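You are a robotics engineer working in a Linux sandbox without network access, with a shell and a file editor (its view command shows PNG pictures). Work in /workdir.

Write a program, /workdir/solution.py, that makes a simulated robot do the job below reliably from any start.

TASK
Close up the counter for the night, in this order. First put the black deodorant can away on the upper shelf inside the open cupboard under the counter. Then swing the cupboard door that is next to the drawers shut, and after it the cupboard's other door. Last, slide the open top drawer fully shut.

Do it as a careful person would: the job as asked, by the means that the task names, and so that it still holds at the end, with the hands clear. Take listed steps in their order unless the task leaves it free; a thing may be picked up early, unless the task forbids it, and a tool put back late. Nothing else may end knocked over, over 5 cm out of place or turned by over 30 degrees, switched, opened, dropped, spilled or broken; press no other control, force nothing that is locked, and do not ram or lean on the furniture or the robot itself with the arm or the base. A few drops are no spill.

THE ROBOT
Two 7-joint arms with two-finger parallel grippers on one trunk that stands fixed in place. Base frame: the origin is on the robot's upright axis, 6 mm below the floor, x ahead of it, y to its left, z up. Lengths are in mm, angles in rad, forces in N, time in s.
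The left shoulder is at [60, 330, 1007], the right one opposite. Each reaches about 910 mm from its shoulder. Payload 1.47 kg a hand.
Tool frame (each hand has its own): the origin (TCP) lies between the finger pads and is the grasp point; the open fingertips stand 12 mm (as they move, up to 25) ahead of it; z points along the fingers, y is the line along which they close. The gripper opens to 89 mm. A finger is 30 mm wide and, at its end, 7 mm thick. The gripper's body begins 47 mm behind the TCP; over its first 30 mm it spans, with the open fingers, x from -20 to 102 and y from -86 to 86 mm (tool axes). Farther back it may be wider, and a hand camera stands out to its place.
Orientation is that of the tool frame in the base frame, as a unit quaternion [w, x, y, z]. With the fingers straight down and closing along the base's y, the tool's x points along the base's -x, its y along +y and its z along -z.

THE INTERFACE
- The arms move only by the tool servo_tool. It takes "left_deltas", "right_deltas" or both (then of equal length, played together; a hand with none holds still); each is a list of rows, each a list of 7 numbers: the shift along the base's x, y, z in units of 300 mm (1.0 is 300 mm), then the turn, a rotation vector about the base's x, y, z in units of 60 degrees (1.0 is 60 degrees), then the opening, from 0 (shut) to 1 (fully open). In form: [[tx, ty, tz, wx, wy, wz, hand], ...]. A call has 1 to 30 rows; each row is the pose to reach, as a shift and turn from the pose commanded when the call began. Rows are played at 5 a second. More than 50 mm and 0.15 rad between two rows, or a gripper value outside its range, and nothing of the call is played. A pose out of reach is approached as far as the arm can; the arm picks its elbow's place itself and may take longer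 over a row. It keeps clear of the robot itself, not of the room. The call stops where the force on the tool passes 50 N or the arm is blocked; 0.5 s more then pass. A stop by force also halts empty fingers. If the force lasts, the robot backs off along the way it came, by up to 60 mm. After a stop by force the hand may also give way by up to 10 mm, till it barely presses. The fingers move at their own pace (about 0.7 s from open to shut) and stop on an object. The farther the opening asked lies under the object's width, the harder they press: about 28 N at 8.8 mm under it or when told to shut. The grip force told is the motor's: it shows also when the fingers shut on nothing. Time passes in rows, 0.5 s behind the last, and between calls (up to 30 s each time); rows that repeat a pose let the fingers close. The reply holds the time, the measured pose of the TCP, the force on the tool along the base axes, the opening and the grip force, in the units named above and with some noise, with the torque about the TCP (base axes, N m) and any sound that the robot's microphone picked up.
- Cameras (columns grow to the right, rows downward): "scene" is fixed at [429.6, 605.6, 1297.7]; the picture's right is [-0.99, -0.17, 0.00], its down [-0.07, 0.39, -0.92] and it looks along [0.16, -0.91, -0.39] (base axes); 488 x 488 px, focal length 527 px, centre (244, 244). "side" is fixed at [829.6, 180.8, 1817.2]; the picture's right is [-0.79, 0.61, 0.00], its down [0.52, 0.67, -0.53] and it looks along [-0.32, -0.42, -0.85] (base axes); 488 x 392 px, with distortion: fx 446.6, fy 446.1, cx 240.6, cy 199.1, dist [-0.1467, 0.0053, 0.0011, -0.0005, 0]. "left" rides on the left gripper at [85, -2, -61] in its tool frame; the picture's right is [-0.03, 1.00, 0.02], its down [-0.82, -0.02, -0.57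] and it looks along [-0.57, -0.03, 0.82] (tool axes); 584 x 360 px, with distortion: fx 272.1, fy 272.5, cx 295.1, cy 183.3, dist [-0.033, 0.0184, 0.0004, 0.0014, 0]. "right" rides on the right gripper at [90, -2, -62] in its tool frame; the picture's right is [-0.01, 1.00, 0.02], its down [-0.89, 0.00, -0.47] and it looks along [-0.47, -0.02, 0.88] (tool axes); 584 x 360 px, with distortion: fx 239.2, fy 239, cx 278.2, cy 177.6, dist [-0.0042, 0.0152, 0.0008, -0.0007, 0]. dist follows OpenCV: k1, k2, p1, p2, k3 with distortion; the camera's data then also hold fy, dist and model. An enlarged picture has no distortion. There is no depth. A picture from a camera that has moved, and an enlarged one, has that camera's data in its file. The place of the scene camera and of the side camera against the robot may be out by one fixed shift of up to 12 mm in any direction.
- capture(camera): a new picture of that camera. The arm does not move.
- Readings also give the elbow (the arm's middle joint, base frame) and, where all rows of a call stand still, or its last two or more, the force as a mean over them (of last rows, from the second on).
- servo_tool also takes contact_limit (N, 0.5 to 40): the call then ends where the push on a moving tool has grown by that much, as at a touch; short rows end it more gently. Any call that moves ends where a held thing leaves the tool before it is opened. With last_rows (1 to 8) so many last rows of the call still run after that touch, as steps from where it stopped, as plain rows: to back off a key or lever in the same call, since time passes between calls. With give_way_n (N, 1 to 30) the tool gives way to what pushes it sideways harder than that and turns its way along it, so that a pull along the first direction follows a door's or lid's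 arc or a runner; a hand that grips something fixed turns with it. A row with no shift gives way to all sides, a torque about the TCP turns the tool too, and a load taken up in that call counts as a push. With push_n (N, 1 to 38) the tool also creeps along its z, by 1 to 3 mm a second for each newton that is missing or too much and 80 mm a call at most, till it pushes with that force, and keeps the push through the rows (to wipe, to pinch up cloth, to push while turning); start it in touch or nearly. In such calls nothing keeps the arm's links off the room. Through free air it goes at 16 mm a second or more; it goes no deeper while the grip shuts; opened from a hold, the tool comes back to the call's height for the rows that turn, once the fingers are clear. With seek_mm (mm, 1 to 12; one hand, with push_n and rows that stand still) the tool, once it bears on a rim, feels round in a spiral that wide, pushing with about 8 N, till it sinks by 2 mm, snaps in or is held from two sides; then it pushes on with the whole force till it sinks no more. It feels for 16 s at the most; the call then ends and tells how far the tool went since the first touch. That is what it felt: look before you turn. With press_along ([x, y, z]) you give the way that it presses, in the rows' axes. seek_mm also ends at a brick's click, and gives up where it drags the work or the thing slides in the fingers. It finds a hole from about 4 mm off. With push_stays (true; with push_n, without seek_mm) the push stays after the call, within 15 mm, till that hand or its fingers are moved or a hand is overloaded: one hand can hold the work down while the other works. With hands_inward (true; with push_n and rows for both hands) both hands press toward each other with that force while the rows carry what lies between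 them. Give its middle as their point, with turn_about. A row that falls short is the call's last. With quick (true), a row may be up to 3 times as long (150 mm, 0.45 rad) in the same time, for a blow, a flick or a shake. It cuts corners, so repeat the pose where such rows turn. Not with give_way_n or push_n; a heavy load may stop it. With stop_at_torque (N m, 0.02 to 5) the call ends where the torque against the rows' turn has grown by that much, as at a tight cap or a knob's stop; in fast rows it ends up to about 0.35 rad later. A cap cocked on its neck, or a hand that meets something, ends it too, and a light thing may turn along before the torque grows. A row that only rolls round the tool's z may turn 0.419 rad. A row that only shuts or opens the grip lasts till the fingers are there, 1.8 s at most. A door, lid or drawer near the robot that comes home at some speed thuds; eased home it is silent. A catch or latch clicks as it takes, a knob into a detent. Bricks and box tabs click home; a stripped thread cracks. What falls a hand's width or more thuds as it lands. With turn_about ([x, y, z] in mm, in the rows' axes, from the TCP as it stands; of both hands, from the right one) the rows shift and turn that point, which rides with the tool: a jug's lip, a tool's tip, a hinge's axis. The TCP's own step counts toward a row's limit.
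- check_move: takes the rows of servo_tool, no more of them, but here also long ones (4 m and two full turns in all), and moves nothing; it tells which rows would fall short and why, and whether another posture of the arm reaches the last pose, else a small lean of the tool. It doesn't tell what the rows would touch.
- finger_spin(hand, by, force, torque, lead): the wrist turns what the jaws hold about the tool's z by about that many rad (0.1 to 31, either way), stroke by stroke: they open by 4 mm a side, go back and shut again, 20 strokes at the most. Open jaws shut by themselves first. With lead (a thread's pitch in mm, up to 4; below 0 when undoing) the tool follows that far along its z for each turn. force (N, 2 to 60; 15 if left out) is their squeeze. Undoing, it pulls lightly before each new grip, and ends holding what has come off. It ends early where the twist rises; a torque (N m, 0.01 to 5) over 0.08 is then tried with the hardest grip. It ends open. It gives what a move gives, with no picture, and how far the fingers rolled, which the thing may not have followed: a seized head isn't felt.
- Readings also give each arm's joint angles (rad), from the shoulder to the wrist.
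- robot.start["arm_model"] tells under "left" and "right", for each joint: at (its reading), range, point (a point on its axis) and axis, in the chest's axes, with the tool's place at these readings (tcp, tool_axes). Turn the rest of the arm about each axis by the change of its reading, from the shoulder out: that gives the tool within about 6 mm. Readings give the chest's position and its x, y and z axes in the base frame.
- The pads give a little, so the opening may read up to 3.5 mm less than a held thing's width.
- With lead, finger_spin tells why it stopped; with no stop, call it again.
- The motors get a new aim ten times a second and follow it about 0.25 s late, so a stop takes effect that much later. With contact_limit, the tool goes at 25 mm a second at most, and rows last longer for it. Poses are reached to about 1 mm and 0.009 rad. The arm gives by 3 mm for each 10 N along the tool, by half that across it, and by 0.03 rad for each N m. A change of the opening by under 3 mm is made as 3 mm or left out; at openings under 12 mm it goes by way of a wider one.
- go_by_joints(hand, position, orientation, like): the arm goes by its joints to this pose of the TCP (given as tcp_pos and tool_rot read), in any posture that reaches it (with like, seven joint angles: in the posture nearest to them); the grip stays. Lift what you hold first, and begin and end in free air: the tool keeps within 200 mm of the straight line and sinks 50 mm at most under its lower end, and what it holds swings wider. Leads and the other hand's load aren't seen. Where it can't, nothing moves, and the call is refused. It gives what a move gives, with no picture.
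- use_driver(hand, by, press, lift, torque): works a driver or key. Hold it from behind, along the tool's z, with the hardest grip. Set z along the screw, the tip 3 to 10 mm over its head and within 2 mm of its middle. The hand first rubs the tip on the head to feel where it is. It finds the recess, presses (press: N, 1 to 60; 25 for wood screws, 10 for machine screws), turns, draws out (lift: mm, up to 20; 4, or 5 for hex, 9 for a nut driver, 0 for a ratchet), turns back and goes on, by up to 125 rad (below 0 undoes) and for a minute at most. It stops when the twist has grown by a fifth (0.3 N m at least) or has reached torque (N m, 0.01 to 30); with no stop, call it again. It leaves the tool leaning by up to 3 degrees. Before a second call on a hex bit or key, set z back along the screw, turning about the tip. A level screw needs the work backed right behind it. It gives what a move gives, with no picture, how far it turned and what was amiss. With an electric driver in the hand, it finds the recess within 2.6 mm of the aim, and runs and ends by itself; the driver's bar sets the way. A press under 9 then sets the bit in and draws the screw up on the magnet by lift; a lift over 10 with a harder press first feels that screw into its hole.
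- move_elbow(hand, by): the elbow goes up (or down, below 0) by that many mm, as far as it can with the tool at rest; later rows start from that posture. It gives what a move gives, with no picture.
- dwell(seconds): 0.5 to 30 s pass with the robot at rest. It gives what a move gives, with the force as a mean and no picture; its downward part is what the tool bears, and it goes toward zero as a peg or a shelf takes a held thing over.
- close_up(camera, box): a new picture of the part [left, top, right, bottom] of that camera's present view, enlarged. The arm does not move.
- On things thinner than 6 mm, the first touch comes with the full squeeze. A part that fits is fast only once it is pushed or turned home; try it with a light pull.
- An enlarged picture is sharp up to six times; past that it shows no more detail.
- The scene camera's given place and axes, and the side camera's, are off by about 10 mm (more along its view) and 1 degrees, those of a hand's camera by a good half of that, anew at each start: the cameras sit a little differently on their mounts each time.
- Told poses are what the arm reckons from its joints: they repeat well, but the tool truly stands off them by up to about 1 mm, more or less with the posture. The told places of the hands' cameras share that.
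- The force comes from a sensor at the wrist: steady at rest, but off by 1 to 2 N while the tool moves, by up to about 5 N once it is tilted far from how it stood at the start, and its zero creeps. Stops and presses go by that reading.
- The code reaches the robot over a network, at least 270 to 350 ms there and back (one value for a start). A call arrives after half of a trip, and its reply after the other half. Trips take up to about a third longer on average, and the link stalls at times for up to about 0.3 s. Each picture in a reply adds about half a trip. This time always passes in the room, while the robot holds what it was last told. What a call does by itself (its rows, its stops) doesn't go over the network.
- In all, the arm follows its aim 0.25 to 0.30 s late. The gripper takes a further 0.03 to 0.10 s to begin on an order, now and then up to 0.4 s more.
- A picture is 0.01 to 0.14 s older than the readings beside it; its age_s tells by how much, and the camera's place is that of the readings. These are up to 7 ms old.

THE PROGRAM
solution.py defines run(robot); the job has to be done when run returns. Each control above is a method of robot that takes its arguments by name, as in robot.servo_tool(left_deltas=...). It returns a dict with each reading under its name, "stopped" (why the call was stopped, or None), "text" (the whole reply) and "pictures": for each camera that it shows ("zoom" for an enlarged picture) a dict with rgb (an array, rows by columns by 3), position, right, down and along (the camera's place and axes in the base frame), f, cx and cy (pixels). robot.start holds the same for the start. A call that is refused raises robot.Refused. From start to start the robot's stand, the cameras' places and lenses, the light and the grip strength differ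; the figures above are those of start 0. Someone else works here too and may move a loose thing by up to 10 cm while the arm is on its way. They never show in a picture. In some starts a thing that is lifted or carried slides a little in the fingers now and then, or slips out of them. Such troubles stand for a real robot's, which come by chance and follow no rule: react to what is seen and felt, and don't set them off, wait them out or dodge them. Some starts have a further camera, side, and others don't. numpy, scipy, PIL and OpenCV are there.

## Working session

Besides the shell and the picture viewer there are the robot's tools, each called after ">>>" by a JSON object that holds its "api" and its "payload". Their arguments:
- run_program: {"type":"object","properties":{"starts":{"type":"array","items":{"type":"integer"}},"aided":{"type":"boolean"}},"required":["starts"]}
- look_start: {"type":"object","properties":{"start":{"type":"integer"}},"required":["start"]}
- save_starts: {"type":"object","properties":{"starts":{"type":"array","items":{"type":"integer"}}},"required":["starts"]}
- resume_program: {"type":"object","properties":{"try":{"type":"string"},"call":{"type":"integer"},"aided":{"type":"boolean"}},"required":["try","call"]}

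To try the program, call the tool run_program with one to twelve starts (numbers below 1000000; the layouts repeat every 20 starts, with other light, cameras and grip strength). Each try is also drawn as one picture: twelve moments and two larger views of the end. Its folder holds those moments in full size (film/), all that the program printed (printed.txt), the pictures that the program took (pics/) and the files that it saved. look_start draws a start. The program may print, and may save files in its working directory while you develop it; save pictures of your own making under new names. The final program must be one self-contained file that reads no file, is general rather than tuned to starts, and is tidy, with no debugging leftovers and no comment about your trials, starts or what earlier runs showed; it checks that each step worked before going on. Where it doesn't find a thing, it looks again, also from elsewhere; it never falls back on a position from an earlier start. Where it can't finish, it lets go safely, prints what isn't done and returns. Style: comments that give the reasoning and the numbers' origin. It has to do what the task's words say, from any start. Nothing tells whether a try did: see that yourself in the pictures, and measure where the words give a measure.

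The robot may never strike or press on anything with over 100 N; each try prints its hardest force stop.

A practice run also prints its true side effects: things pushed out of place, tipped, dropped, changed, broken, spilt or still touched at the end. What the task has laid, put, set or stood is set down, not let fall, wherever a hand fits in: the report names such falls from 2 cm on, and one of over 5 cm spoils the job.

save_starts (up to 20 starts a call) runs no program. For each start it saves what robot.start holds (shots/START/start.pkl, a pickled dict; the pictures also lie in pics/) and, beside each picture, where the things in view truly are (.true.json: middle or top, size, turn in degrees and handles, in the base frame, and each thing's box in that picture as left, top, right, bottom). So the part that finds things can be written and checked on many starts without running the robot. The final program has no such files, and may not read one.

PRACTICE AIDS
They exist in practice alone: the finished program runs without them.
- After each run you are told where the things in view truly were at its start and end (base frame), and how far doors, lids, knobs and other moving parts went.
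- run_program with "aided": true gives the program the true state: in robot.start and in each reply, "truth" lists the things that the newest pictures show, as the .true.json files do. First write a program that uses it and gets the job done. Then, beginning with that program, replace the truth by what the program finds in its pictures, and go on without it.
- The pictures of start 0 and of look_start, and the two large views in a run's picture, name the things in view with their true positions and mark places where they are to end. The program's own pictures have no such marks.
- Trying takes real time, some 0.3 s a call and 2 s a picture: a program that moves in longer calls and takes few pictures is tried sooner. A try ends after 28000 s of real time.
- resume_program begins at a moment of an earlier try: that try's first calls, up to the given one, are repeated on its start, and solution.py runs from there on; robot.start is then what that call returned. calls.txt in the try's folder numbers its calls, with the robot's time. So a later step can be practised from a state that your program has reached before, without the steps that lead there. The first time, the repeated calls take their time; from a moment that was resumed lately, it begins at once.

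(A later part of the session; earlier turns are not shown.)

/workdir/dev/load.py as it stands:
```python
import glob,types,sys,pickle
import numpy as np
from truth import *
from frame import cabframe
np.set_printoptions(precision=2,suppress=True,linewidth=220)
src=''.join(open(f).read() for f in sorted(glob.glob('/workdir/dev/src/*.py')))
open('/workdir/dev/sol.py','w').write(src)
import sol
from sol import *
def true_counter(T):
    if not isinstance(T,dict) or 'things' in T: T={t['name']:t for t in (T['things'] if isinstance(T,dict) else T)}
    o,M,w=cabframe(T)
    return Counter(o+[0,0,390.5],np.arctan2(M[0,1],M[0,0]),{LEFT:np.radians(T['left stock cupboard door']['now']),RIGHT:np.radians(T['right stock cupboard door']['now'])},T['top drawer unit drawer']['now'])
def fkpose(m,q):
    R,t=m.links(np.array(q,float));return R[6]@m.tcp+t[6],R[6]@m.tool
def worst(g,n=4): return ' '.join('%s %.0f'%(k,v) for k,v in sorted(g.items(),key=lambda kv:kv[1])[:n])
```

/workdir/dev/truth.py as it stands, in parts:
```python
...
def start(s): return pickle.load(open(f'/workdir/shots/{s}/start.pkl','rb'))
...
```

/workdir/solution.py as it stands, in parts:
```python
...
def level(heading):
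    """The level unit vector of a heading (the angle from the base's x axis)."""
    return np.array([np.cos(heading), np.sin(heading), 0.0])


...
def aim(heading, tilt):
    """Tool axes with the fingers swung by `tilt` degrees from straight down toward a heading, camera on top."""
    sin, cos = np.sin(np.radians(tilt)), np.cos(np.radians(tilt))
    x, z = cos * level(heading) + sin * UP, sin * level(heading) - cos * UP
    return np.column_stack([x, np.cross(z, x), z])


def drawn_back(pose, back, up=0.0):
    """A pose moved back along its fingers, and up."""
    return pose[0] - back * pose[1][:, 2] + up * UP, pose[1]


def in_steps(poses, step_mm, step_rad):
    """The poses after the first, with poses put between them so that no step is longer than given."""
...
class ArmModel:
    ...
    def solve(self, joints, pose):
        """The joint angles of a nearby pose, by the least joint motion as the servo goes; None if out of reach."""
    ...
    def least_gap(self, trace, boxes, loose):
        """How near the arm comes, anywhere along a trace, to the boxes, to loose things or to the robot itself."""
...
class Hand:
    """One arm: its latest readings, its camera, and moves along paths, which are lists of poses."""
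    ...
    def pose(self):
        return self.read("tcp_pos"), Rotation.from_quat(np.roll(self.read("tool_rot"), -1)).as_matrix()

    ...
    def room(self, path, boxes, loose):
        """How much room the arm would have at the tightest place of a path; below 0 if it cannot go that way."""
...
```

View /workdir/runs/018_start117/film.png

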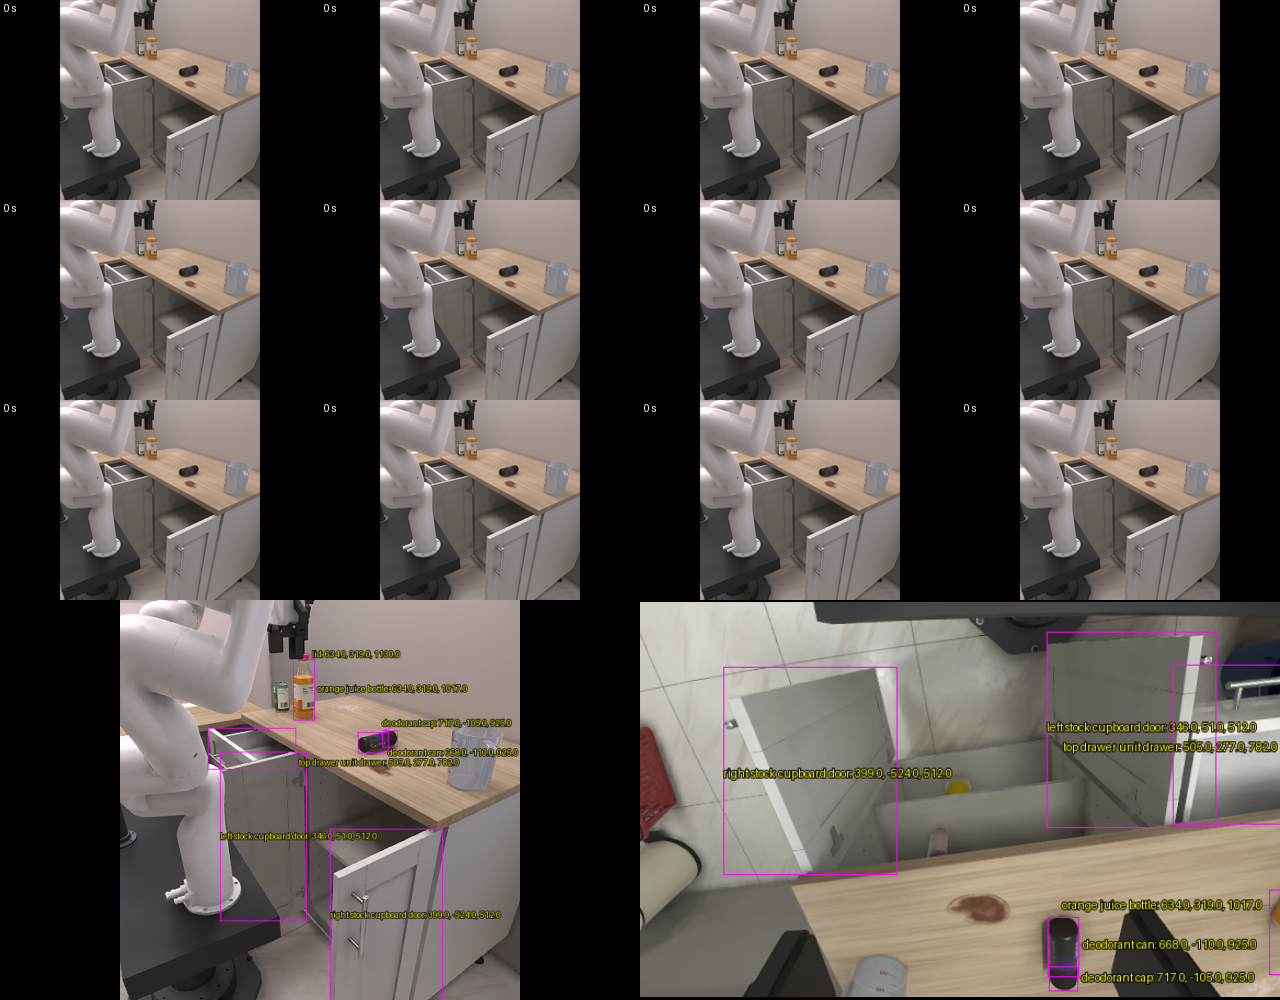

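View /workdir/runs/018_start116/film.png

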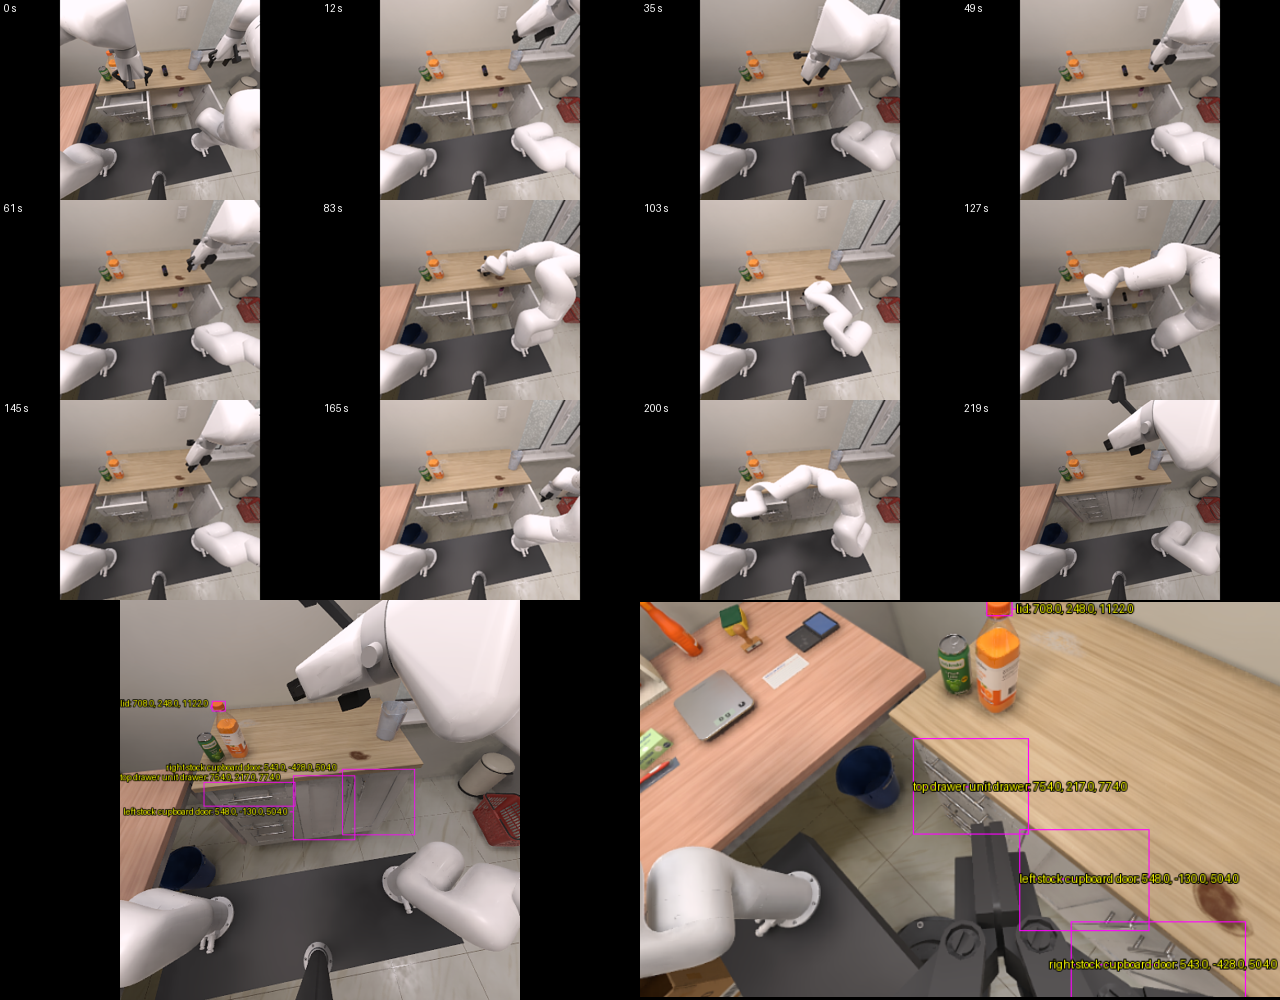

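```bash
cd /workdir/dev; cat > t29.py <<'EOF'
import pickle, os, sys, numpy as np
sys.path.insert(0,'/workdir')
import solution as S
np.set_printoptions(precision=2, suppress=True, linewidth=200)
class R: pass
seen={}
for s in sorted(int(x) for x in os.listdir('/workdir/shots')):
    r=R(); r.start=pickle.load(open(f'/workdir/shots/{s}/start.pkl','rb'))
    left=S.Hand(r,'left'); right=S.Hand(r,'right')
    spot = left.model.shoulder + 300 * S.level(0.25) + 310 * S.UP
    rooms=[left.room([S.drawn_back(left.pose, 40), (spot, S.aim(np.pi + roll, 0))],(),()) for roll in (0.5,0,-1)]
    g0=left.model.least_gap(np.array([left.joints]),(),())
    seen.setdefault(s%20,[]).append((s,left.pose[0].round(),left.joints,np.round(rooms),round(g0),right.pose[0].round(),right.joints))
for k in sorted(seen):
    last=None
    for e in seen[k]:
        if last is None or np.abs(e[2]-last[2]).max()>0.25 or np.abs(e[6]-last[6]).max()>0.25 or e[0]==117: print(*e)
        last=e
print(len(os.listdir('/workdir/shots')), left.model.range.T)
EOF
python t29.py
```

```text
0 [ 320.  -22. 1226.] [ 0.81  0.01  0.12  1.26 -0.    1.87 -2.2 ] [ 64. -inf -inf] 68 [ 374. -472. 1133.] [-1.08 -0.49  0.46  1.97  0.21  1.62  2.49]
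1 [ 318.   35. 1143.] [ 0.74 -0.26  0.09  1.81  0.02  1.59 -2.31] [ 97. -inf -inf] 101 [ 328. -214. 1153.] [ 1.09 -0.66 -0.41  2.02 -0.24  1.74 -2.43]
2 [ 376.  109. 1172.] [ 0.67 -0.25 -0.05  1.71 -0.01  1.68 -2.52] [108. -inf -inf] 113 [ 363. -147. 1137.] [ 1.13 -0.44 -0.43  1.93 -0.18  1.61 -2.41]
22 [ 365.  142. 1206.] [ 1.07 -0.33 -0.38  1.65 -0.12  1.8  -2.46] [145. -inf -inf] 158 [ 346. -184. 1165.] [ 1.14 -0.54 -0.43  1.9  -0.22  1.73 -2.42]
3 [ 320.   -8. 1192.] [ 0.84 -0.09  0.07  1.48  0.01  1.75 -2.23] [ 73. -inf -inf] 78 [ 357. -532. 1127.] [-0.94 -0.4   0.26  1.96  0.1   1.57  2.44]
4 [ 390.  -42. 1101.] [ 0.7   0.07  0.15  1.57 -0.01  1.5  -2.29] [ 78. -inf -inf] 81 [ 370. -445. 1164.] [-1.02 -0.5   0.45  1.89  0.21  1.72  2.55]
5 [ 319.  -33. 1173.] [ 0.87 -0.05  0.08  1.5   0.    1.69 -2.19] [ 65. -inf -inf] 69 [ 455. -449. 1131.] [-1.34 -0.34  0.84  1.77  0.25  1.59  2.62]
6 [ 320.  -21. 1138.] [ 0.83 -0.11  0.1   1.67  0.01  1.58 -2.21] [ 73. -inf -inf] 76 [ 309. -345. 1222.] [-1.12 -0.77  0.46  1.79  0.36  2.04  2.53]
26 [ 320.  -14. 1220.] [ 0.73 -0.03  0.19  1.33  0.01  1.84 -2.22] [ 69. -inf -inf] 71 [ 336. -389. 1156.] [-1.   -0.71  0.44  2.02  0.29  1.78  2.55]
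7 [ 319.   34. 1140.] [ 0.59 -0.27  0.22  1.81  0.06  1.59 -2.34] [ 90. -inf -inf] 93 [ 314. -234. 1226.] [ 1.22 -0.64 -0.44  1.75 -0.28  1.97 -2.4 ]
27 [ 457.   69. 1141.] [ 0.42  0.02  0.16  1.51 -0.01  1.6  -2.56] [107. -inf -inf] 110 [ 325. -218. 1207.] [ 1.22 -0.62 -0.45  1.8  -0.27  1.9  -2.39]
8 [ 389.  -44. 1108.] [ 0.76  0.08  0.1   1.54 -0.01  1.52 -2.29] [ 77. -inf -inf] 80 [ 445. -480. 1134.] [-1.46 -0.35  0.87  1.76  0.26  1.61  2.53]
9 [ 370.  129. 1133.] [ 0.97 -0.36 -0.31  1.91 -0.11  1.58 -2.46] [147. -inf -inf] 153 [ 329. -213. 1183.] [ 1.22 -0.64 -0.46  1.89 -0.28  1.83 -2.37]
29 [ 384.   77. 1133.] [ 0.67 -0.2  -0.01  1.78  0.    1.57 -2.48] [ 99. -inf -inf] 102 [ 344. -187. 1223.] [ 1.23 -0.47 -0.48  1.67 -0.22  1.89 -2.41]
10 [ 383.   82. 1201.] [ 0.64 -0.14  0.02  1.51  0.    1.77 -2.49] [ 94. -inf -inf] 97 [ 325. -219. 1189.] [ 1.22 -0.65 -0.45  1.88 -0.28  1.85 -2.38]
30 [ 380.   93. 1148.] [ 0.79 -0.24 -0.13  1.76 -0.03  1.61 -2.48] [109. -inf -inf] 114 [ 336. -201. 1164.] [ 1.12 -0.6  -0.42  1.95 -0.23  1.75 -2.42]
11 [ 392.    2. 1168.] [ 0.6   0.02  0.18  1.44 -0.    1.68 -2.36] [ 81. -inf -inf] 81 [ 323. -404. 1165.] [-1.02 -0.71  0.41  2.    0.27  1.8   2.5 ]
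31 [ 317.  -44. 1160.] [ 0.87 -0.04  0.09  1.52  0.    1.65 -2.18] [ 63. -inf -inf] 66 [ 284. -269. 1204.] [ 1.15 -0.8  -0.38  1.9  -0.3   1.98 -2.39]
12 [ 320.   10. 1215.] [ 0.72 -0.1   0.15  1.43  0.02  1.82 -2.27] [ 77. -inf -inf] 81 [ 332. -322. 1169.] [ 1.07 -0.81 -0.52  1.97 -0.39  1.88 -2.57]
32 [ 459.   57. 1232.] [ 0.37  0.24  0.32  0.96 -0.08  1.95 -2.49] [-inf -inf -inf] 124 [ 379. -354. 1127.] [-1.1  -0.72  0.63  2.03  0.4   1.71  2.61]
13 [ 391.   -3. 1165.] [ 0.61  0.03  0.18  1.43 -0.01  1.68 -2.35] [ 81. -inf -inf] 81 [ 440. -462. 1159.] [-1.48 -0.38  0.88  1.7   0.29  1.69  2.53]
33 [ 392.   -9. 1172.] [ 0.62  0.06  0.18  1.38 -0.01  1.7  -2.34] [ 81. -inf -inf] 80 [ 294. -258. 1214.] [ 1.16 -0.74 -0.39  1.84 -0.29  1.98 -2.4 ]
14 [ 391.  -20. 1127.] [ 0.64  0.04  0.18  1.54 -0.01  1.57 -2.32] [ 80. -inf -inf] 81 [ 403. -331. 1150.] [ 1.55 -0.92 -0.79  1.85 -0.65  1.95 -2.42]
34 [ 460.   54. 1229.] [ 0.38  0.24  0.3   0.97 -0.07  1.94 -2.49] [-inf -inf -inf] 124 [ 450. -488. 1146.] [-1.49 -0.29  0.91  1.69  0.23  1.63  2.55]
15 [ 352.  173. 1149.] [ 0.99 -0.49 -0.34  1.95 -0.16  1.66 -2.47] [177. -inf -inf] 181 [ 351. -173. 1140.] [ 1.14 -0.53 -0.44  1.98 -0.22  1.65 -2.41]
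16 [ 429.  486. 1206.] [-1.71 -0.37  0.98  1.5   0.31  1.84  2.46] [128. 125. 125.] 182 [ 410. -399. 1164.] [-1.27 -0.55  0.71  1.81  0.35  1.75  2.58]
36 [ 462.   25. 1126.] [ 0.48  0.12  0.18  1.44 -0.02  1.58 -2.48] [105. -inf -inf] 114 [ 393. -400. 1185.] [-1.28 -0.57  0.67  1.77  0.36  1.82  2.54]
17 [ 382.   87. 1156.] [ 0.73 -0.21 -0.07  1.72 -0.01  1.63 -2.48] [103. -inf -inf] 107 [ 312. -236. 1230.] [ 1.2  -0.63 -0.43  1.73 -0.27  1.98 -2.4 ]
37 [ 320.   29. 1223.] [ 0.78 -0.14  0.07  1.44  0.01  1.84 -2.29] [ 83. -inf -inf] 90 [ 297. -254. 1208.] [ 1.16 -0.74 -0.4   1.86 -0.29  1.96 -2.4 ]
117 [ 460.   37. 1233.] [ 0.46  0.32  0.26  0.84 -0.09  2.   -2.46] [-inf -inf -inf] 127 [ 295. -257. 1233.] [ 1.23 -0.71 -0.42  1.76 -0.3   2.04 -2.37]
18 [ 391.  -10. 1156.] [ 0.62  0.04  0.18  1.45 -0.01  1.65 -2.34] [ 80. -inf -inf] 80 [ 291. -262. 1222.] [ 1.16 -0.73 -0.39  1.82 -0.28  2.   -2.4 ]
38 [ 391.   25. 1098.] [ 0.64 -0.09  0.1   1.77  0.01  1.46 -2.4 ] [ 86. -inf -inf] 89 [ 420. -461. 1177.] [-1.   -0.3   0.51  1.7   0.15  1.71  2.65]
19 [ 384.   77. 1167.] [ 0.7  -0.17 -0.03  1.65 -0.01  1.67 -2.47] [ 97. -inf -inf] 101 [ 316. -232. 1147.] [ 1.09 -0.73 -0.41  2.07 -0.27  1.76 -2.41]
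39 [ 385.   74. 1218.] [ 0.66 -0.09  0.01  1.41  0.    1.82 -2.47] [ 91. -inf -inf] 94 [ 316. -230. 1219.] [ 1.2  -0.64 -0.43  1.77 -0.27  1.94 -2.4 ]
41 [[-3.05 -2.02 -3.05 -0.05 -2.1  -1.66 -3.05]
 [ 3.05  2.06  3.05  3.16  2.1   3.11  3.05]]
```

```bash
cd /workdir/dev; cat > t30.py <<'EOF'
import pickle, os, sys, numpy as np
sys.path.insert(0,'/workdir')
import solution as S
np.set_printoptions(precision=2, suppress=True, linewidth=200)
class R: pass
for s in (32,34,117):
    r=R(); r.start=pickle.load(open(f'/workdir/shots/{s}/start.pkl','rb'))
    left=S.Hand(r,'left')
    spot = left.model.shoulder + 300 * S.level(0.25) + 310 * S.UP
    print(s,[left.room([S.drawn_back(left.pose, 40), (spot, S.aim(np.pi + roll, 0))],(),()) for roll in (0.5, 0, 1, -0.5, 1.5, -1)])
    j=left.joints
    for pose in S.in_steps([left.pose,S.drawn_back(left.pose, 40), (spot, S.aim(np.pi + .5, 0))],25,.1)[:6]:
        j=left.model.solve(j,pose); print('  ',pose[0],j)
        if j is None: break
EOF
python t30.py
```

```text
32 [-inf, -inf, -inf, -inf, -inf, -inf]
   [ 458.9    57.26 1252.2 ] [ 0.41  0.33  0.32  0.76 -0.12  2.07 -2.48]
   [ 458.9    57.22 1272.2 ] None
34 [-inf, -inf, -inf, -inf, -inf, -inf]
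   [ 459.9   54.1 1249.4] [ 0.42  0.33  0.31  0.77 -0.11  2.06 -2.48]
   [ 459.9   54.1 1269.4] None
117 [-inf, -inf, -inf, -inf, -inf, -inf]
   [ 460.54   37.12 1252.9 ] [ 0.53  0.48  0.26  0.49 -0.15  2.18 -2.46]
   [ 460.58   37.04 1272.9 ] None
```

>>> {"api": "save_starts", "payload": {"starts": [200,201,202,203,204,205,206,207,208,209,210,211,212,213,214,215,216,217,218,219]}}

```text
shots/200: start.pkl, pics/000_scene.true.json, pics/000_right.true.json, pics/000_left.true.json, pics/000_side.true.json
shots/201: start.pkl, pics/000_scene.true.json, pics/000_right.true.json, pics/000_left.true.json, pics/000_side.true.json
shots/202: start.pkl, pics/000_scene.true.json, pics/000_right.true.json, pics/000_left.true.json, pics/000_side.true.json
shots/203: start.pkl, pics/000_scene.true.json, pics/000_right.true.json, pics/000_left.true.json, pics/000_side.true.json
shots/204: start.pkl, pics/000_scene.true.json, pics/000_right.true.json, pics/000_left.true.json, pics/000_side.true.json
shots/205: start.pkl, pics/000_scene.true.json, pics/000_right.true.json, pics/000_left.true.json, pics/000_side.true.json
shots/206: start.pkl, pics/000_scene.true.json, pics/000_right.true.json, pics/000_left.true.json, pics/000_side.true.json
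shots/207: start.pkl, pics/000_scene.true.json, pics/000_right.true.json, pics/000_left.true.json
shots/208: start.pkl, pics/000_scene.true.json, pics/000_right.true.json, pics/000_left.true.json
shots/209: start.pkl, pics/000_scene.true.json, pics/000_right.true.json, pics/000_left.true.json
shots/210: start.pkl, pics/000_scene.true.json, pics/000_right.true.json, pics/000_left.true.json
shots/211: start.pkl, pics/000_scene.true.json, pics/000_right.true.json, pics/000_left.true.json, pics/000_side.true.json
shots/212: start.pkl, pics/000_scene.true.json, pics/000_right.true.json, pics/000_left.true.json, pics/000_side.true.json
shots/213: start.pkl, pics/000_scene.true.json, pics/000_right.true.json, pics/000_left.true.json
shots/214: start.pkl, pics/000_scene.true.json, pics/000_right.true.json, pics/000_left.true.json, pics/000_side.true.json
shots/215: start.pkl, pics/000_scene.true.json, pics/000_right.true.json, pics/000_left.true.json
shots/216: start.pkl, pics/000_scene.true.json, pics/000_right.true.json, pics/000_left.true.json, pics/000_side.true.json
shots/217: start.pkl, pics/000_scene.true.json, pics/000_right.true.json, pics/000_left.true.json, pics/000_side.true.json
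shots/218: start.pkl, pics/000_scene.true.json, pics/000_right.true.json, pics/000_left.true.json
shots/219: start.pkl, pics/000_scene.true.json, pics/000_right.true.json, pics/000_left.true.json, pics/000_side.true.json
```

>>> {"api": "save_starts", "payload": {"starts": [220,221,222,223,224,225,226,227,228,229,230,231,232,233,234,235,236,237,238,239]}}

```text
shots/220: start.pkl, pics/000_scene.true.json, pics/000_right.true.json, pics/000_left.true.json, pics/000_side.true.json
shots/221: start.pkl, pics/000_scene.true.json, pics/000_right.true.json, pics/000_left.true.json, pics/000_side.true.json
shots/222: start.pkl, pics/000_scene.true.json, pics/000_right.true.json, pics/000_left.true.json
shots/223: start.pkl, pics/000_scene.true.json, pics/000_right.true.json, pics/000_left.true.json, pics/000_side.true.json
shots/224: start.pkl, pics/000_scene.true.json, pics/000_right.true.json, pics/000_left.true.json, pics/000_side.true.json
shots/225: start.pkl, pics/000_scene.true.json, pics/000_right.true.json, pics/000_left.true.json, pics/000_side.true.json
shots/226: start.pkl, pics/000_scene.true.json, pics/000_right.true.json, pics/000_left.true.json
shots/227: start.pkl, pics/000_scene.true.json, pics/000_right.true.json, pics/000_left.true.json, pics/000_side.true.json
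shots/228: start.pkl, pics/000_scene.true.json, pics/000_right.true.json, pics/000_left.true.json, pics/000_side.true.json
shots/229: start.pkl, pics/000_scene.true.json, pics/000_right.true.json, pics/000_left.true.json
shots/230: start.pkl, pics/000_scene.true.json, pics/000_right.true.json, pics/000_left.true.json
shots/231: start.pkl, pics/000_scene.true.json, pics/000_right.true.json, pics/000_left.true.json
shots/232: start.pkl, pics/000_scene.true.json, pics/000_right.true.json, pics/000_left.true.json
shots/233: start.pkl, pics/000_scene.true.json, pics/000_right.true.json, pics/000_left.true.json
shots/234: start.pkl, pics/000_scene.true.json, pics/000_right.true.json, pics/000_left.true.json
shots/235: start.pkl, pics/000_scene.true.json, pics/000_right.true.json, pics/000_left.true.json, pics/000_side.true.json
shots/236: start.pkl, pics/000_scene.true.json, pics/000_right.true.json, pics/000_left.true.json
shots/237: start.pkl, pics/000_scene.true.json, pics/000_right.true.json, pics/000_left.true.json, pics/000_side.true.json
shots/238: start.pkl, pics/000_scene.true.json, pics/000_right.true.json, pics/000_left.true.json, pics/000_side.true.json
shots/239: start.pkl, pics/000_scene.true.json, pics/000_right.true.json, pics/000_left.true.json
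```

>>> {"api": "save_starts", "payload": {"starts": [240,241,242,243,244,245,246,247,248,249,250,251,252,253,254,255,256,257,258,259]}}

```text
shots/240: start.pkl, pics/000_scene.true.json, pics/000_right.true.json, pics/000_left.true.json, pics/000_side.true.json
shots/241: start.pkl, pics/000_scene.true.json, pics/000_right.true.json, pics/000_left.true.json, pics/000_side.true.json
shots/242: start.pkl, pics/000_scene.true.json, pics/000_right.true.json, pics/000_left.true.json, pics/000_side.true.json
shots/243: start.pkl, pics/000_scene.true.json, pics/000_right.true.json, pics/000_left.true.json, pics/000_side.true.json
shots/244: start.pkl, pics/000_scene.true.json, pics/000_right.true.json, pics/000_left.true.json, pics/000_side.true.json
shots/245: start.pkl, pics/000_scene.true.json, pics/000_right.true.json, pics/000_left.true.json, pics/000_side.true.json
shots/246: start.pkl, pics/000_scene.true.json, pics/000_right.true.json, pics/000_left.true.json, pics/000_side.true.json
shots/247: start.pkl, pics/000_scene.true.json, pics/000_right.true.json, pics/000_left.true.json, pics/000_side.true.json
shots/248: start.pkl, pics/000_scene.true.json, pics/000_right.true.json, pics/000_left.true.json, pics/000_side.true.json
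shots/249: start.pkl, pics/000_scene.true.json, pics/000_right.true.json, pics/000_left.true.json
shots/250: start.pkl, pics/000_scene.true.json, pics/000_right.true.json, pics/000_left.true.json
shots/251: start.pkl, pics/000_scene.true.json, pics/000_right.true.json, pics/000_left.true.json
shots/252: start.pkl, pics/000_scene.true.json, pics/000_right.true.json, pics/000_left.true.json
shots/253: start.pkl, pics/000_scene.true.json, pics/000_right.true.json, pics/000_left.true.json
shots/254: start.pkl, pics/000_scene.true.json, pics/000_right.true.json, pics/000_left.true.json, pics/000_side.true.json
shots/255: start.pkl, pics/000_scene.true.json, pics/000_right.true.json, pics/000_left.true.json
shots/256: start.pkl, pics/000_scene.true.json, pics/000_right.true.json, pics/000_left.true.json, pics/000_side.true.json
shots/257: start.pkl, pics/000_scene.true.json, pics/000_right.true.json, pics/000_left.true.json, pics/000_side.true.json
shots/258: start.pkl, pics/000_scene.true.json, pics/000_right.true.json, pics/000_left.true.json, pics/000_side.true.json
shots/259: start.pkl, pics/000_scene.true.json, pics/000_right.true.json, pics/000_left.true.json
```

>>> {"api": "save_starts", "payload": {"starts": [260,261,262,263,264,265,266,267,268,269,270,271,272,273,274,275,276,277,278,279]}}

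```text
shots/260: start.pkl, pics/000_scene.true.json, pics/000_right.true.json, pics/000_left.true.json, pics/000_side.true.json
shots/261: start.pkl, pics/000_scene.true.json, pics/000_right.true.json, pics/000_left.true.json, pics/000_side.true.json
shots/262: start.pkl, pics/000_scene.true.json, pics/000_right.true.json, pics/000_left.true.json
shots/263: start.pkl, pics/000_scene.true.json, pics/000_right.true.json, pics/000_left.true.json, pics/000_side.true.json
shots/264: start.pkl, pics/000_scene.true.json, pics/000_right.true.json, pics/000_left.true.json, pics/000_side.true.json
shots/265: start.pkl, pics/000_scene.true.json, pics/000_right.true.json, pics/000_left.true.json, pics/000_side.true.json
shots/266: start.pkl, pics/000_scene.true.json, pics/000_right.true.json, pics/000_left.true.json, pics/000_side.true.json
shots/267: start.pkl, pics/000_scene.true.json, pics/000_right.true.json, pics/000_left.true.json, pics/000_side.true.json
shots/268: start.pkl, pics/000_scene.true.json, pics/000_right.true.json, pics/000_left.true.json, pics/000_side.true.json
shots/269: start.pkl, pics/000_scene.true.json, pics/000_right.true.json, pics/000_left.true.json
shots/270: start.pkl, pics/000_scene.true.json, pics/000_right.true.json, pics/000_left.true.json, pics/000_side.true.json
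shots/271: start.pkl, pics/000_scene.true.json, pics/000_right.true.json, pics/000_left.true.json, pics/000_side.true.json
shots/272: start.pkl, pics/000_scene.true.json, pics/000_right.true.json, pics/000_left.true.json, pics/000_side.true.json
shots/273: start.pkl, pics/000_scene.true.json, pics/000_right.true.json, pics/000_left.true.json
shots/274: start.pkl, pics/000_scene.true.json, pics/000_right.true.json, pics/000_left.true.json
shots/275: start.pkl, pics/000_scene.true.json, pics/000_right.true.json, pics/000_left.true.json
shots/276: start.pkl, pics/000_scene.true.json, pics/000_right.true.json, pics/000_left.true.json, pics/000_side.true.json
shots/277: start.pkl, pics/000_scene.true.json, pics/000_right.true.json, pics/000_left.true.json, pics/000_side.true.json
shots/278: start.pkl, pics/000_scene.true.json, pics/000_right.true.json, pics/000_left.true.json, pics/000_side.true.json
shots/279: start.pkl, pics/000_scene.true.json, pics/000_right.true.json, pics/000_left.true.json
```

>>> {"api": "save_starts", "payload": {"starts": [280,281,282,283,284,285,286,287,288,289,290,291,292,293,294,295,296,297,298,299]}}

```text
shots/280: start.pkl, pics/000_scene.true.json, pics/000_right.true.json, pics/000_left.true.json, pics/000_side.true.json
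shots/281: start.pkl, pics/000_scene.true.json, pics/000_right.true.json, pics/000_left.true.json, pics/000_side.true.json
shots/282: start.pkl, pics/000_scene.true.json, pics/000_right.true.json, pics/000_left.true.json
shots/283: start.pkl, pics/000_scene.true.json, pics/000_right.true.json, pics/000_left.true.json, pics/000_side.true.json
shots/284: start.pkl, pics/000_scene.true.json, pics/000_right.true.json, pics/000_left.true.json, pics/000_side.true.json
shots/285: start.pkl, pics/000_scene.true.json, pics/000_right.true.json, pics/000_left.true.json, pics/000_side.true.json
shots/286: start.pkl, pics/000_scene.true.json, pics/000_right.true.json, pics/000_left.true.json, pics/000_side.true.json
shots/287: start.pkl, pics/000_scene.true.json, pics/000_right.true.json, pics/000_left.true.json, pics/000_side.true.json
shots/288: start.pkl, pics/000_scene.true.json, pics/000_right.true.json, pics/000_left.true.json, pics/000_side.true.json
shots/289: start.pkl, pics/000_scene.true.json, pics/000_right.true.json, pics/000_left.true.json, pics/000_side.true.json
shots/290: start.pkl, pics/000_scene.true.json, pics/000_right.true.json, pics/000_left.true.json
shots/291: start.pkl, pics/000_scene.true.json, pics/000_right.true.json, pics/000_left.true.json, pics/000_side.true.json
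shots/292: start.pkl, pics/000_scene.true.json, pics/000_right.true.json, pics/000_left.true.json
shots/293: start.pkl, pics/000_scene.true.json, pics/000_right.true.json, pics/000_left.true.json, pics/000_side.true.json
shots/294: start.pkl, pics/000_scene.true.json, pics/000_right.true.json, pics/000_left.true.json, pics/000_side.true.json
shots/295: start.pkl, pics/000_scene.true.json, pics/000_right.true.json, pics/000_left.true.json
shots/296: start.pkl, pics/000_scene.true.json, pics/000_right.true.json, pics/000_left.true.json, pics/000_side.true.json
shots/297: start.pkl, pics/000_scene.true.json, pics/000_right.true.json, pics/000_left.true.json, pics/000_side.true.json
shots/298: start.pkl, pics/000_scene.true.json, pics/000_right.true.json, pics/000_left.true.json, pics/000_side.true.json
shots/299: start.pkl, pics/000_scene.true.json, pics/000_right.true.json, pics/000_left.true.json
```

>>> {"api": "save_starts", "payload": {"starts": [300,301,302,303,304,305,306,307,308,309,310,311,312,313,314,315,316,317,318,319]}}

```text
shots/300: start.pkl, pics/000_scene.true.json, pics/000_right.true.json, pics/000_left.true.json, pics/000_side.true.json
shots/301: start.pkl, pics/000_scene.true.json, pics/000_right.true.json, pics/000_left.true.json, pics/000_side.true.json
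shots/302: start.pkl, pics/000_scene.true.json, pics/000_right.true.json, pics/000_left.true.json
shots/303: start.pkl, pics/000_scene.true.json, pics/000_right.true.json, pics/000_left.true.json, pics/000_side.true.json
shots/304: start.pkl, pics/000_scene.true.json, pics/000_right.true.json, pics/000_left.true.json, pics/000_side.true.json
shots/305: start.pkl, pics/000_scene.true.json, pics/000_right.true.json, pics/000_left.true.json
shots/306: start.pkl, pics/000_scene.true.json, pics/000_right.true.json, pics/000_left.true.json, pics/000_side.true.json
shots/307: start.pkl, pics/000_scene.true.json, pics/000_right.true.json, pics/000_left.true.json
shots/308: start.pkl, pics/000_scene.true.json, pics/000_right.true.json, pics/000_left.true.json, pics/000_side.true.json
shots/309: start.pkl, pics/000_scene.true.json, pics/000_right.true.json, pics/000_left.true.json
shots/310: start.pkl, pics/000_scene.true.json, pics/000_right.true.json, pics/000_left.true.json
shots/311: start.pkl, pics/000_scene.true.json, pics/000_right.true.json, pics/000_left.true.json
shots/312: start.pkl, pics/000_scene.true.json, pics/000_right.true.json, pics/000_left.true.json
shots/313: start.pkl, pics/000_scene.true.json, pics/000_right.true.json, pics/000_left.true.json, pics/000_side.true.json
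shots/314: start.pkl, pics/000_scene.true.json, pics/000_right.true.json, pics/000_left.true.json, pics/000_side.true.json
shots/315: start.pkl, pics/000_scene.true.json, pics/000_right.true.json, pics/000_left.true.json
shots/316: start.pkl, pics/000_scene.true.json, pics/000_right.true.json, pics/000_left.true.json, pics/000_side.true.json
shots/317: start.pkl, pics/000_scene.true.json, pics/000_right.true.json, pics/000_left.true.json, pics/000_side.true.json
shots/318: start.pkl, pics/000_scene.true.json, pics/000_right.true.json, pics/000_left.true.json, pics/000_side.true.json
shots/319: start.pkl, pics/000_scene.true.json, pics/000_right.true.json, pics/000_left.true.json, pics/000_side.true.json
```

>>> {"api": "save_starts", "payload": {"starts": [320,321,322,323,324,325,326,327,328,329,330,331,332,333,334,335,336,337,338,339]}}

```text
shots/320: start.pkl, pics/000_scene.true.json, pics/000_right.true.json, pics/000_left.true.json, pics/000_side.true.json
shots/321: start.pkl, pics/000_scene.true.json, pics/000_right.true.json, pics/000_left.true.json, pics/000_side.true.json
shots/322: start.pkl, pics/000_scene.true.json, pics/000_right.true.json, pics/000_left.true.json
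shots/323: start.pkl, pics/000_scene.true.json, pics/000_right.true.json, pics/000_left.true.json, pics/000_side.true.json
shots/324: start.pkl, pics/000_scene.true.json, pics/000_right.true.json, pics/000_left.true.json, pics/000_side.true.json
shots/325: start.pkl, pics/000_scene.true.json, pics/000_right.true.json, pics/000_left.true.json, pics/000_side.true.json
shots/326: start.pkl, pics/000_scene.true.json, pics/000_right.true.json, pics/000_left.true.json, pics/000_side.true.json
shots/327: start.pkl, pics/000_scene.true.json, pics/000_right.true.json, pics/000_left.true.json, pics/000_side.true.json
shots/328: start.pkl, pics/000_scene.true.json, pics/000_right.true.json, pics/000_left.true.json, pics/000_side.true.json
shots/329: start.pkl, pics/000_scene.true.json, pics/000_right.true.json, pics/000_left.true.json
shots/330: start.pkl, pics/000_scene.true.json, pics/000_right.true.json, pics/000_left.true.json
shots/331: start.pkl, pics/000_scene.true.json, pics/000_right.true.json, pics/000_left.true.json, pics/000_side.true.json
shots/332: start.pkl, pics/000_scene.true.json, pics/000_right.true.json, pics/000_left.true.json, pics/000_side.true.json
shots/333: start.pkl, pics/000_scene.true.json, pics/000_right.true.json, pics/000_left.true.json
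shots/334: start.pkl, pics/000_scene.true.json, pics/000_right.true.json, pics/000_left.true.json, pics/000_side.true.json
shots/335: start.pkl, pics/000_scene.true.json, pics/000_right.true.json, pics/000_left.true.json, pics/000_side.true.json
shots/336: start.pkl, pics/000_scene.true.json, pics/000_right.true.json, pics/000_left.true.json, pics/000_side.true.json
shots/337: start.pkl, pics/000_scene.true.json, pics/000_right.true.json, pics/000_left.true.json, pics/000_side.true.json
shots/338: start.pkl, pics/000_scene.true.json, pics/000_right.true.json, pics/000_left.true.json
shots/339: start.pkl, pics/000_scene.true.json, pics/000_right.true.json, pics/000_left.true.json
```

>>> {"api": "save_starts", "payload": {"starts": [340,341,342,343,344,345,346,347,348,349,350,351,352,353,354,355,356,357,358,359]}}

```text
shots/340: start.pkl, pics/000_scene.true.json, pics/000_right.true.json, pics/000_left.true.json, pics/000_side.true.json
shots/341: start.pkl, pics/000_scene.true.json, pics/000_right.true.json, pics/000_left.true.json, pics/000_side.true.json
shots/342: start.pkl, pics/000_scene.true.json, pics/000_right.true.json, pics/000_left.true.json
shots/343: start.pkl, pics/000_scene.true.json, pics/000_right.true.json, pics/000_left.true.json, pics/000_side.true.json
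shots/344: start.pkl, pics/000_scene.true.json, pics/000_right.true.json, pics/000_left.true.json, pics/000_side.true.json
shots/345: start.pkl, pics/000_scene.true.json, pics/000_right.true.json, pics/000_left.true.json, pics/000_side.true.json
shots/346: start.pkl, pics/000_scene.true.json, pics/000_right.true.json, pics/000_left.true.json, pics/000_side.true.json
shots/347: start.pkl, pics/000_scene.true.json, pics/000_right.true.json, pics/000_left.true.json
shots/348: start.pkl, pics/000_scene.true.json, pics/000_right.true.json, pics/000_left.true.json, pics/000_side.true.json
shots/349: start.pkl, pics/000_scene.true.json, pics/000_right.true.json, pics/000_left.true.json, pics/000_side.true.json
shots/350: start.pkl, pics/000_scene.true.json, pics/000_right.true.json, pics/000_left.true.json
shots/351: start.pkl, pics/000_scene.true.json, pics/000_right.true.json, pics/000_left.true.json, pics/000_side.true.json
shots/352: start.pkl, pics/000_scene.true.json, pics/000_right.true.json, pics/000_left.true.json
shots/353: start.pkl, pics/000_scene.true.json, pics/000_right.true.json, pics/000_left.true.json
shots/354: start.pkl, pics/000_scene.true.json, pics/000_right.true.json, pics/000_left.true.json
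shots/355: start.pkl, pics/000_scene.true.json, pics/000_right.true.json, pics/000_left.true.json
shots/356: start.pkl, pics/000_scene.true.json, pics/000_right.true.json, pics/000_left.true.json, pics/000_side.true.json
shots/357: start.pkl, pics/000_scene.true.json, pics/000_right.true.json, pics/000_left.true.json, pics/000_side.true.json
shots/358: start.pkl, pics/000_scene.true.json, pics/000_right.true.json, pics/000_left.true.json, pics/000_side.true.json
shots/359: start.pkl, pics/000_scene.true.json, pics/000_right.true.json, pics/000_left.true.json
```

>>> {"api": "save_starts", "payload": {"starts": [360,361,362,363,364,365,366,367,368,369,370,371,372,373,374,375,376,377,378,379]}}

```text
shots/360: start.pkl, pics/000_scene.true.json, pics/000_right.true.json, pics/000_left.true.json, pics/000_side.true.json
shots/361: start.pkl, pics/000_scene.true.json, pics/000_right.true.json, pics/000_left.true.json, pics/000_side.true.json
shots/362: start.pkl, pics/000_scene.true.json, pics/000_right.true.json, pics/000_left.true.json
shots/363: start.pkl, pics/000_scene.true.json, pics/000_right.true.json, pics/000_left.true.json
shots/364: start.pkl, pics/000_scene.true.json, pics/000_right.true.json, pics/000_left.true.json
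shots/365: start.pkl, pics/000_scene.true.json, pics/000_right.true.json, pics/000_left.true.json
shots/366: start.pkl, pics/000_scene.true.json, pics/000_right.true.json, pics/000_left.true.json, pics/000_side.true.json
shots/367: start.pkl, pics/000_scene.true.json, pics/000_right.true.json, pics/000_left.true.json, pics/000_side.true.json
shots/368: start.pkl, pics/000_scene.true.json, pics/000_right.true.json, pics/000_left.true.json, pics/000_side.true.json
shots/369: start.pkl, pics/000_scene.true.json, pics/000_right.true.json, pics/000_left.true.json, pics/000_side.true.json
shots/370: start.pkl, pics/000_scene.true.json, pics/000_right.true.json, pics/000_left.true.json
shots/371: start.pkl, pics/000_scene.true.json, pics/000_right.true.json, pics/000_left.true.json
shots/372: start.pkl, pics/000_scene.true.json, pics/000_right.true.json, pics/000_left.true.json, pics/000_side.true.json
shots/373: start.pkl, pics/000_scene.true.json, pics/000_right.true.json, pics/000_left.true.json
shots/374: start.pkl, pics/000_scene.true.json, pics/000_right.true.json, pics/000_left.true.json
shots/375: start.pkl, pics/000_scene.true.json, pics/000_right.true.json, pics/000_left.true.json, pics/000_side.true.json
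shots/376: start.pkl, pics/000_scene.true.json, pics/000_right.true.json, pics/000_left.true.json, pics/000_side.true.json
shots/377: start.pkl, pics/000_scene.true.json, pics/000_right.true.json, pics/000_left.true.json
shots/378: start.pkl, pics/000_scene.true.json, pics/000_right.true.json, pics/000_left.true.json, pics/000_side.true.json
shots/379: start.pkl, pics/000_scene.true.json, pics/000_right.true.json, pics/000_left.true.json
```

>>> {"api": "save_starts", "payload": {"starts": [380,381,382,383,384,385,386,387,388,389,390,391,392,393,394,395,396,397,398,399]}}

```text
shots/380: start.pkl, pics/000_scene.true.json, pics/000_right.true.json, pics/000_left.true.json, pics/000_side.true.json
shots/381: start.pkl, pics/000_scene.true.json, pics/000_right.true.json, pics/000_left.true.json, pics/000_side.true.json
shots/382: start.pkl, pics/000_scene.true.json, pics/000_right.true.json, pics/000_left.true.json, pics/000_side.true.json
shots/383: start.pkl, pics/000_scene.true.json, pics/000_right.true.json, pics/000_left.true.json, pics/000_side.true.json
shots/384: start.pkl, pics/000_scene.true.json, pics/000_right.true.json, pics/000_left.true.json, pics/000_side.true.json
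shots/385: start.pkl, pics/000_scene.true.json, pics/000_right.true.json, pics/000_left.true.json
shots/386: start.pkl, pics/000_scene.true.json, pics/000_right.true.json, pics/000_left.true.json
shots/387: start.pkl, pics/000_scene.true.json, pics/000_right.true.json, pics/000_left.true.json
shots/388: start.pkl, pics/000_scene.true.json, pics/000_right.true.json, pics/000_left.true.json, pics/000_side.true.json
shots/389: start.pkl, pics/000_scene.true.json, pics/000_right.true.json, pics/000_left.true.json
shots/390: start.pkl, pics/000_scene.true.json, pics/000_right.true.json, pics/000_left.true.json, pics/000_side.true.json
shots/391: start.pkl, pics/000_scene.true.json, pics/000_right.true.json, pics/000_left.true.json, pics/000_side.true.json
shots/392: start.pkl, pics/000_scene.true.json, pics/000_right.true.json, pics/000_left.true.json, pics/000_side.true.json
shots/393: start.pkl, pics/000_scene.true.json, pics/000_right.true.json, pics/000_left.true.json
shots/394: start.pkl, pics/000_scene.true.json, pics/000_right.true.json, pics/000_left.true.json
shots/395: start.pkl, pics/000_scene.true.json, pics/000_right.true.json, pics/000_left.true.json
shots/396: start.pkl, pics/000_scene.true.json, pics/000_right.true.json, pics/000_left.true.json, pics/000_side.true.json
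shots/397: start.pkl, pics/000_scene.true.json, pics/000_right.true.json, pics/000_left.true.json, pics/000_side.true.json
shots/398: start.pkl, pics/000_scene.true.json, pics/000_right.true.json, pics/000_left.true.json, pics/000_side.true.json
shots/399: start.pkl, pics/000_scene.true.json, pics/000_right.true.json, pics/000_left.true.json, pics/000_side.true.json
```

```bash
cd /workdir/dev; cat > t31.py <<'EOF'
import pickle, os, sys, json, glob, numpy as np
out={}
for s in sorted(int(x) for x in os.listdir('/workdir/shots')):
    d=pickle.load(open(f'/workdir/shots/{s}/start.pkl','rb'))
    for p in d['pictures'].values(): p['rgb']=np.zeros((8,8,3),np.uint8)
    things={}
    for f in glob.glob(f'/workdir/shots/{s}/pics/*.true.json'):
        t=json.load(open(f))
        t=t if isinstance(t,list) else t.get('things',t)
        for th in t: things[th['name']]=th
    d['things']=things
    out[s]=d
pickle.dump(out,open('starts.pkl','wb'))
np.set_printoptions(precision=2, suppress=True, linewidth=200)
for h in ('left','right'):
    P=np.array([d[h+'_tcp_pos'] for d in out.values()]); J=np.array([d[h+'_joint angles'] for d in out.values()]); Q=np.array([d[h+'_tool_rot'] for d in out.values()])
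    print(h,len(P),'quat',np.abs(Q).min(0),np.abs(Q).max(0))
    for sg in (1,-1):
        m=np.sign(J[:,6])==sg
        if m.any(): print('  j7 sign',sg,m.sum(),'pos',P[m].min(0),P[m].max(0),'\n     j',J[m].min(0),J[m].max(0))
print(out[117]['things']['deodorant can'])
EOF
python t31.py; cat truth.py | head -50; cat rerun.py | head -70
```

```text
left 241 quat [0. 0. 1. 0.] [0. 0. 1. 0.]
  j7 sign 1 11 pos [ 338.5  422.7 1168.7] [ 442.7  537.4 1222.1] 
     j [-1.75 -0.65  0.36  1.43  0.08  1.67  2.45] [-0.98 -0.2   1.01  1.9   0.33  1.88  2.64]
  j7 sign -1 230 pos [ 314.2  -73.1 1096.7] [ 529.4  444.  1235.6] 
     j [ 0.13 -1.1  -0.64  0.84 -0.76  1.46 -2.64] [ 1.55  0.32  0.56  2.07  0.15  2.37 -2.14]
right 241 quat [0. 0. 1. 0.] [0. 0. 1. 0.]
  j7 sign 1 104 pos [ 185.8 -710.5 1118.2] [ 455.4 -331.8 1230. ] 
     j [-1.63 -0.83 -0.04  1.43 -0.01  1.57  1.89] [-0.86 -0.15  0.92  2.1   0.41  2.04  2.67]
  j7 sign -1 137 pos [ 265.9 -354.4 1119.1] [ 424.9 -125.  1237.5] 
     j [ 1.   -1.04 -0.85  1.55 -0.72  1.59 -2.57] [ 1.67 -0.26 -0.33  2.14 -0.09  2.1  -2.18]
{'name': 'deodorant can', 'centre': [668.0, -110.0, 925.0], 'size': [48.0, 48.0, 114.0], 'yaw': 95.0, 'tilt': 90, 'foot_top_z': [899.0, 950.0], 'box': [161, 163, 205, 224]}
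import json,glob,pickle,numpy as np
def truth(s):
    T={}
    for f in glob.glob(f'/workdir/shots/{s}/pics/*.true.json'):
        for t in json.load(open(f))['things']:
            t=dict(t);t.pop('box',None);T[t['name']]=t
    return T
def start(s): return pickle.load(open(f'/workdir/shots/{s}/start.pkl','rb'))
if __name__=='__main__':
  for s in range(20):
    T=truth(s);d=start(s)
    print('==',s,'L',d['left_tcp_pos'],'R',d['right_tcp_pos'],d['right_tool_rot'],'scene',d['pictures']['scene']['position'],d['pictures']['scene']['along'], d['chest position'])
    for n,t in sorted(T.items()):
        print('  ',n,{k:v for k,v in t.items() if k not in('name','moves','shut_open')})
"""Feeds logged replies to the clean program, checks that it sends the same calls, and prints its margins."""
import os;os.environ['OMP_NUM_THREADS']='1';os.environ['OPENBLAS_NUM_THREADS']='1'
import sys,glob,pickle,re,io,contextlib,numpy as np
from multiprocessing import Pool
SRC=''.join(open(f).read() for f in sorted(glob.glob('/workdir/dev/src/*.py')))
for a,b in [("    return guesses[np.argmax(score)] if","    S('front',score.max(),2)\n"),("    return best\n\n\ndef still","    S('can',least)\n"),
  ("    return any(can.overlap","    S('ov',max([can.overlap(view,p,area) for p in patches],default=0),2)\n"),("        return best\n","        S('room',most,0)\n"),
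  ("    return counter, agreeing /","    S('fit',agreeing / max(1, sum(shown.sum() for shown, *_ in matches)),2)\n"),("            if not touched or high","            S('set',high)\n"),
  ("            if not stopped or short","            S('press',short)\n"),("        return lanes[gaps","        S('lane',gaps.max(),0)\n"),("        hand.move([(np.array([*place[:2], height","        S('dz',height-self.counter.origin[2])\n")]:
    assert SRC.count(a)==1,a;SRC=SRC.replace(a,b+a)
class Fake:
    class Refused(Exception): pass
    def __init__(s,L): s.L=L;s.i=0;s.start=L[0][2];s.dev=0
    def __getattr__(s,n):
        def f(**k):
            s.i+=1;m,kk,r=s.L[s.i];assert m==n and k.keys()==kk.keys(),(s.i,n,m)
            for x in k:
                if x.endswith('deltas'): s.dev=max(s.dev,300*np.abs(np.array(k[x][-1])-kk[x][-1]).max())
            return r
        return f
def one(f):
    L=pickle.load(open(f,'rb'));R=Fake(L);T={}
    g={'S':lambda k,v,n=1:T.setdefault(k,[]).append(('%.*f'%(n,v)).replace('0.','.') if abs(v)<1 else '%.*f'%(n,v))};exec(SRC,g);o=io.StringIO()
    with contextlib.redirect_stdout(o):
        try: g['run'](R)
        except (AssertionError,IndexError) as e: print('DIVERGED',e)
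    T['fit']=[min(T['fit'])];T['room']=T['room'][2:]
    hd=[m for n,k,r in L for m in re.findall(r'heard: (\w+)',r.get('text','')) if m!='click']
    return f.split('/')[-2][9:]+' '+o.getvalue()[:4 if o.getvalue().startswith('Done') else 60]+(' dev %.1f '%R.dev if R.dev>.05 else ' ')+' '.join(k+' '+','.join(v) for k,v in T.items())+' '+' '.join(hd)
if __name__=='__main__':
    with Pool(2) as p: print('\n'.join(p.map(one,sorted(glob.glob(f'/workdir/runs/{sys.argv[1]}*/log.pkl')))))
```

```bash
cd /workdir/dev; grep -ln "elbow" t*.py lib.py sol.py gather.py replay.py 2>/dev/null; ls -t t*.py | head -8; grep -n -A22 "def .*elbow" t2*.py t1*.py | head -90; cat frame.py | head -30
```

```text
t13.py
t19.py
t25.py
sol.py
gather.py
t31.py
t30.py
t29.py
t28.py
t27.py
t26.py
t25.py
t24.py
from truth import *
np.set_printoptions(precision=0,suppress=True)
def cabframe(T):
    L=np.array(T['left stock cupboard door']['pivot']);R=np.array(T['right stock cupboard door']['pivot'])
    o=(L+R)/2; v=(L-R);w=np.linalg.norm(v);v/=w; u=np.array([v[1],-v[0],0])
    return o,np.array([u,v,[0,0,1]]),w
if __name__=='__main__':
  for s in range(20):
    T=truth(s);o,M,w=cabframe(T)
    f=lambda p:M@(np.array(p)-o)
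    print(s,'o',o,'yaw %.1f'%np.degrees(np.arctan2(M[0,1],M[0,0])),'w %.0f'%w,'can',f(T['deodorant can']['centre']),'foot',T['deodorant can']['foot_top_z'][0]-o[2],'drawer h',f(T['top drawer unit drawer']['handles'][0]),T['top drawer unit drawer']['now'],'shR',f([60,-330,1007]),'shL',f([60,330,1007]),'jug',f(T['measuring jug']['centre']) if 'measuring jug' in T else '')
  T=truth(4);o,M,w=cabframe(T)
  for n in ['left stock cupboard door','right stock cupboard door']: print(f(T[n]['centre']),f(T[n]['handles'][0]),f(T[n]['pivot']))
  T=truth(0);o,M,w=cabframe(T);print(f(T['top stock cupboard shelf']['top']))
```

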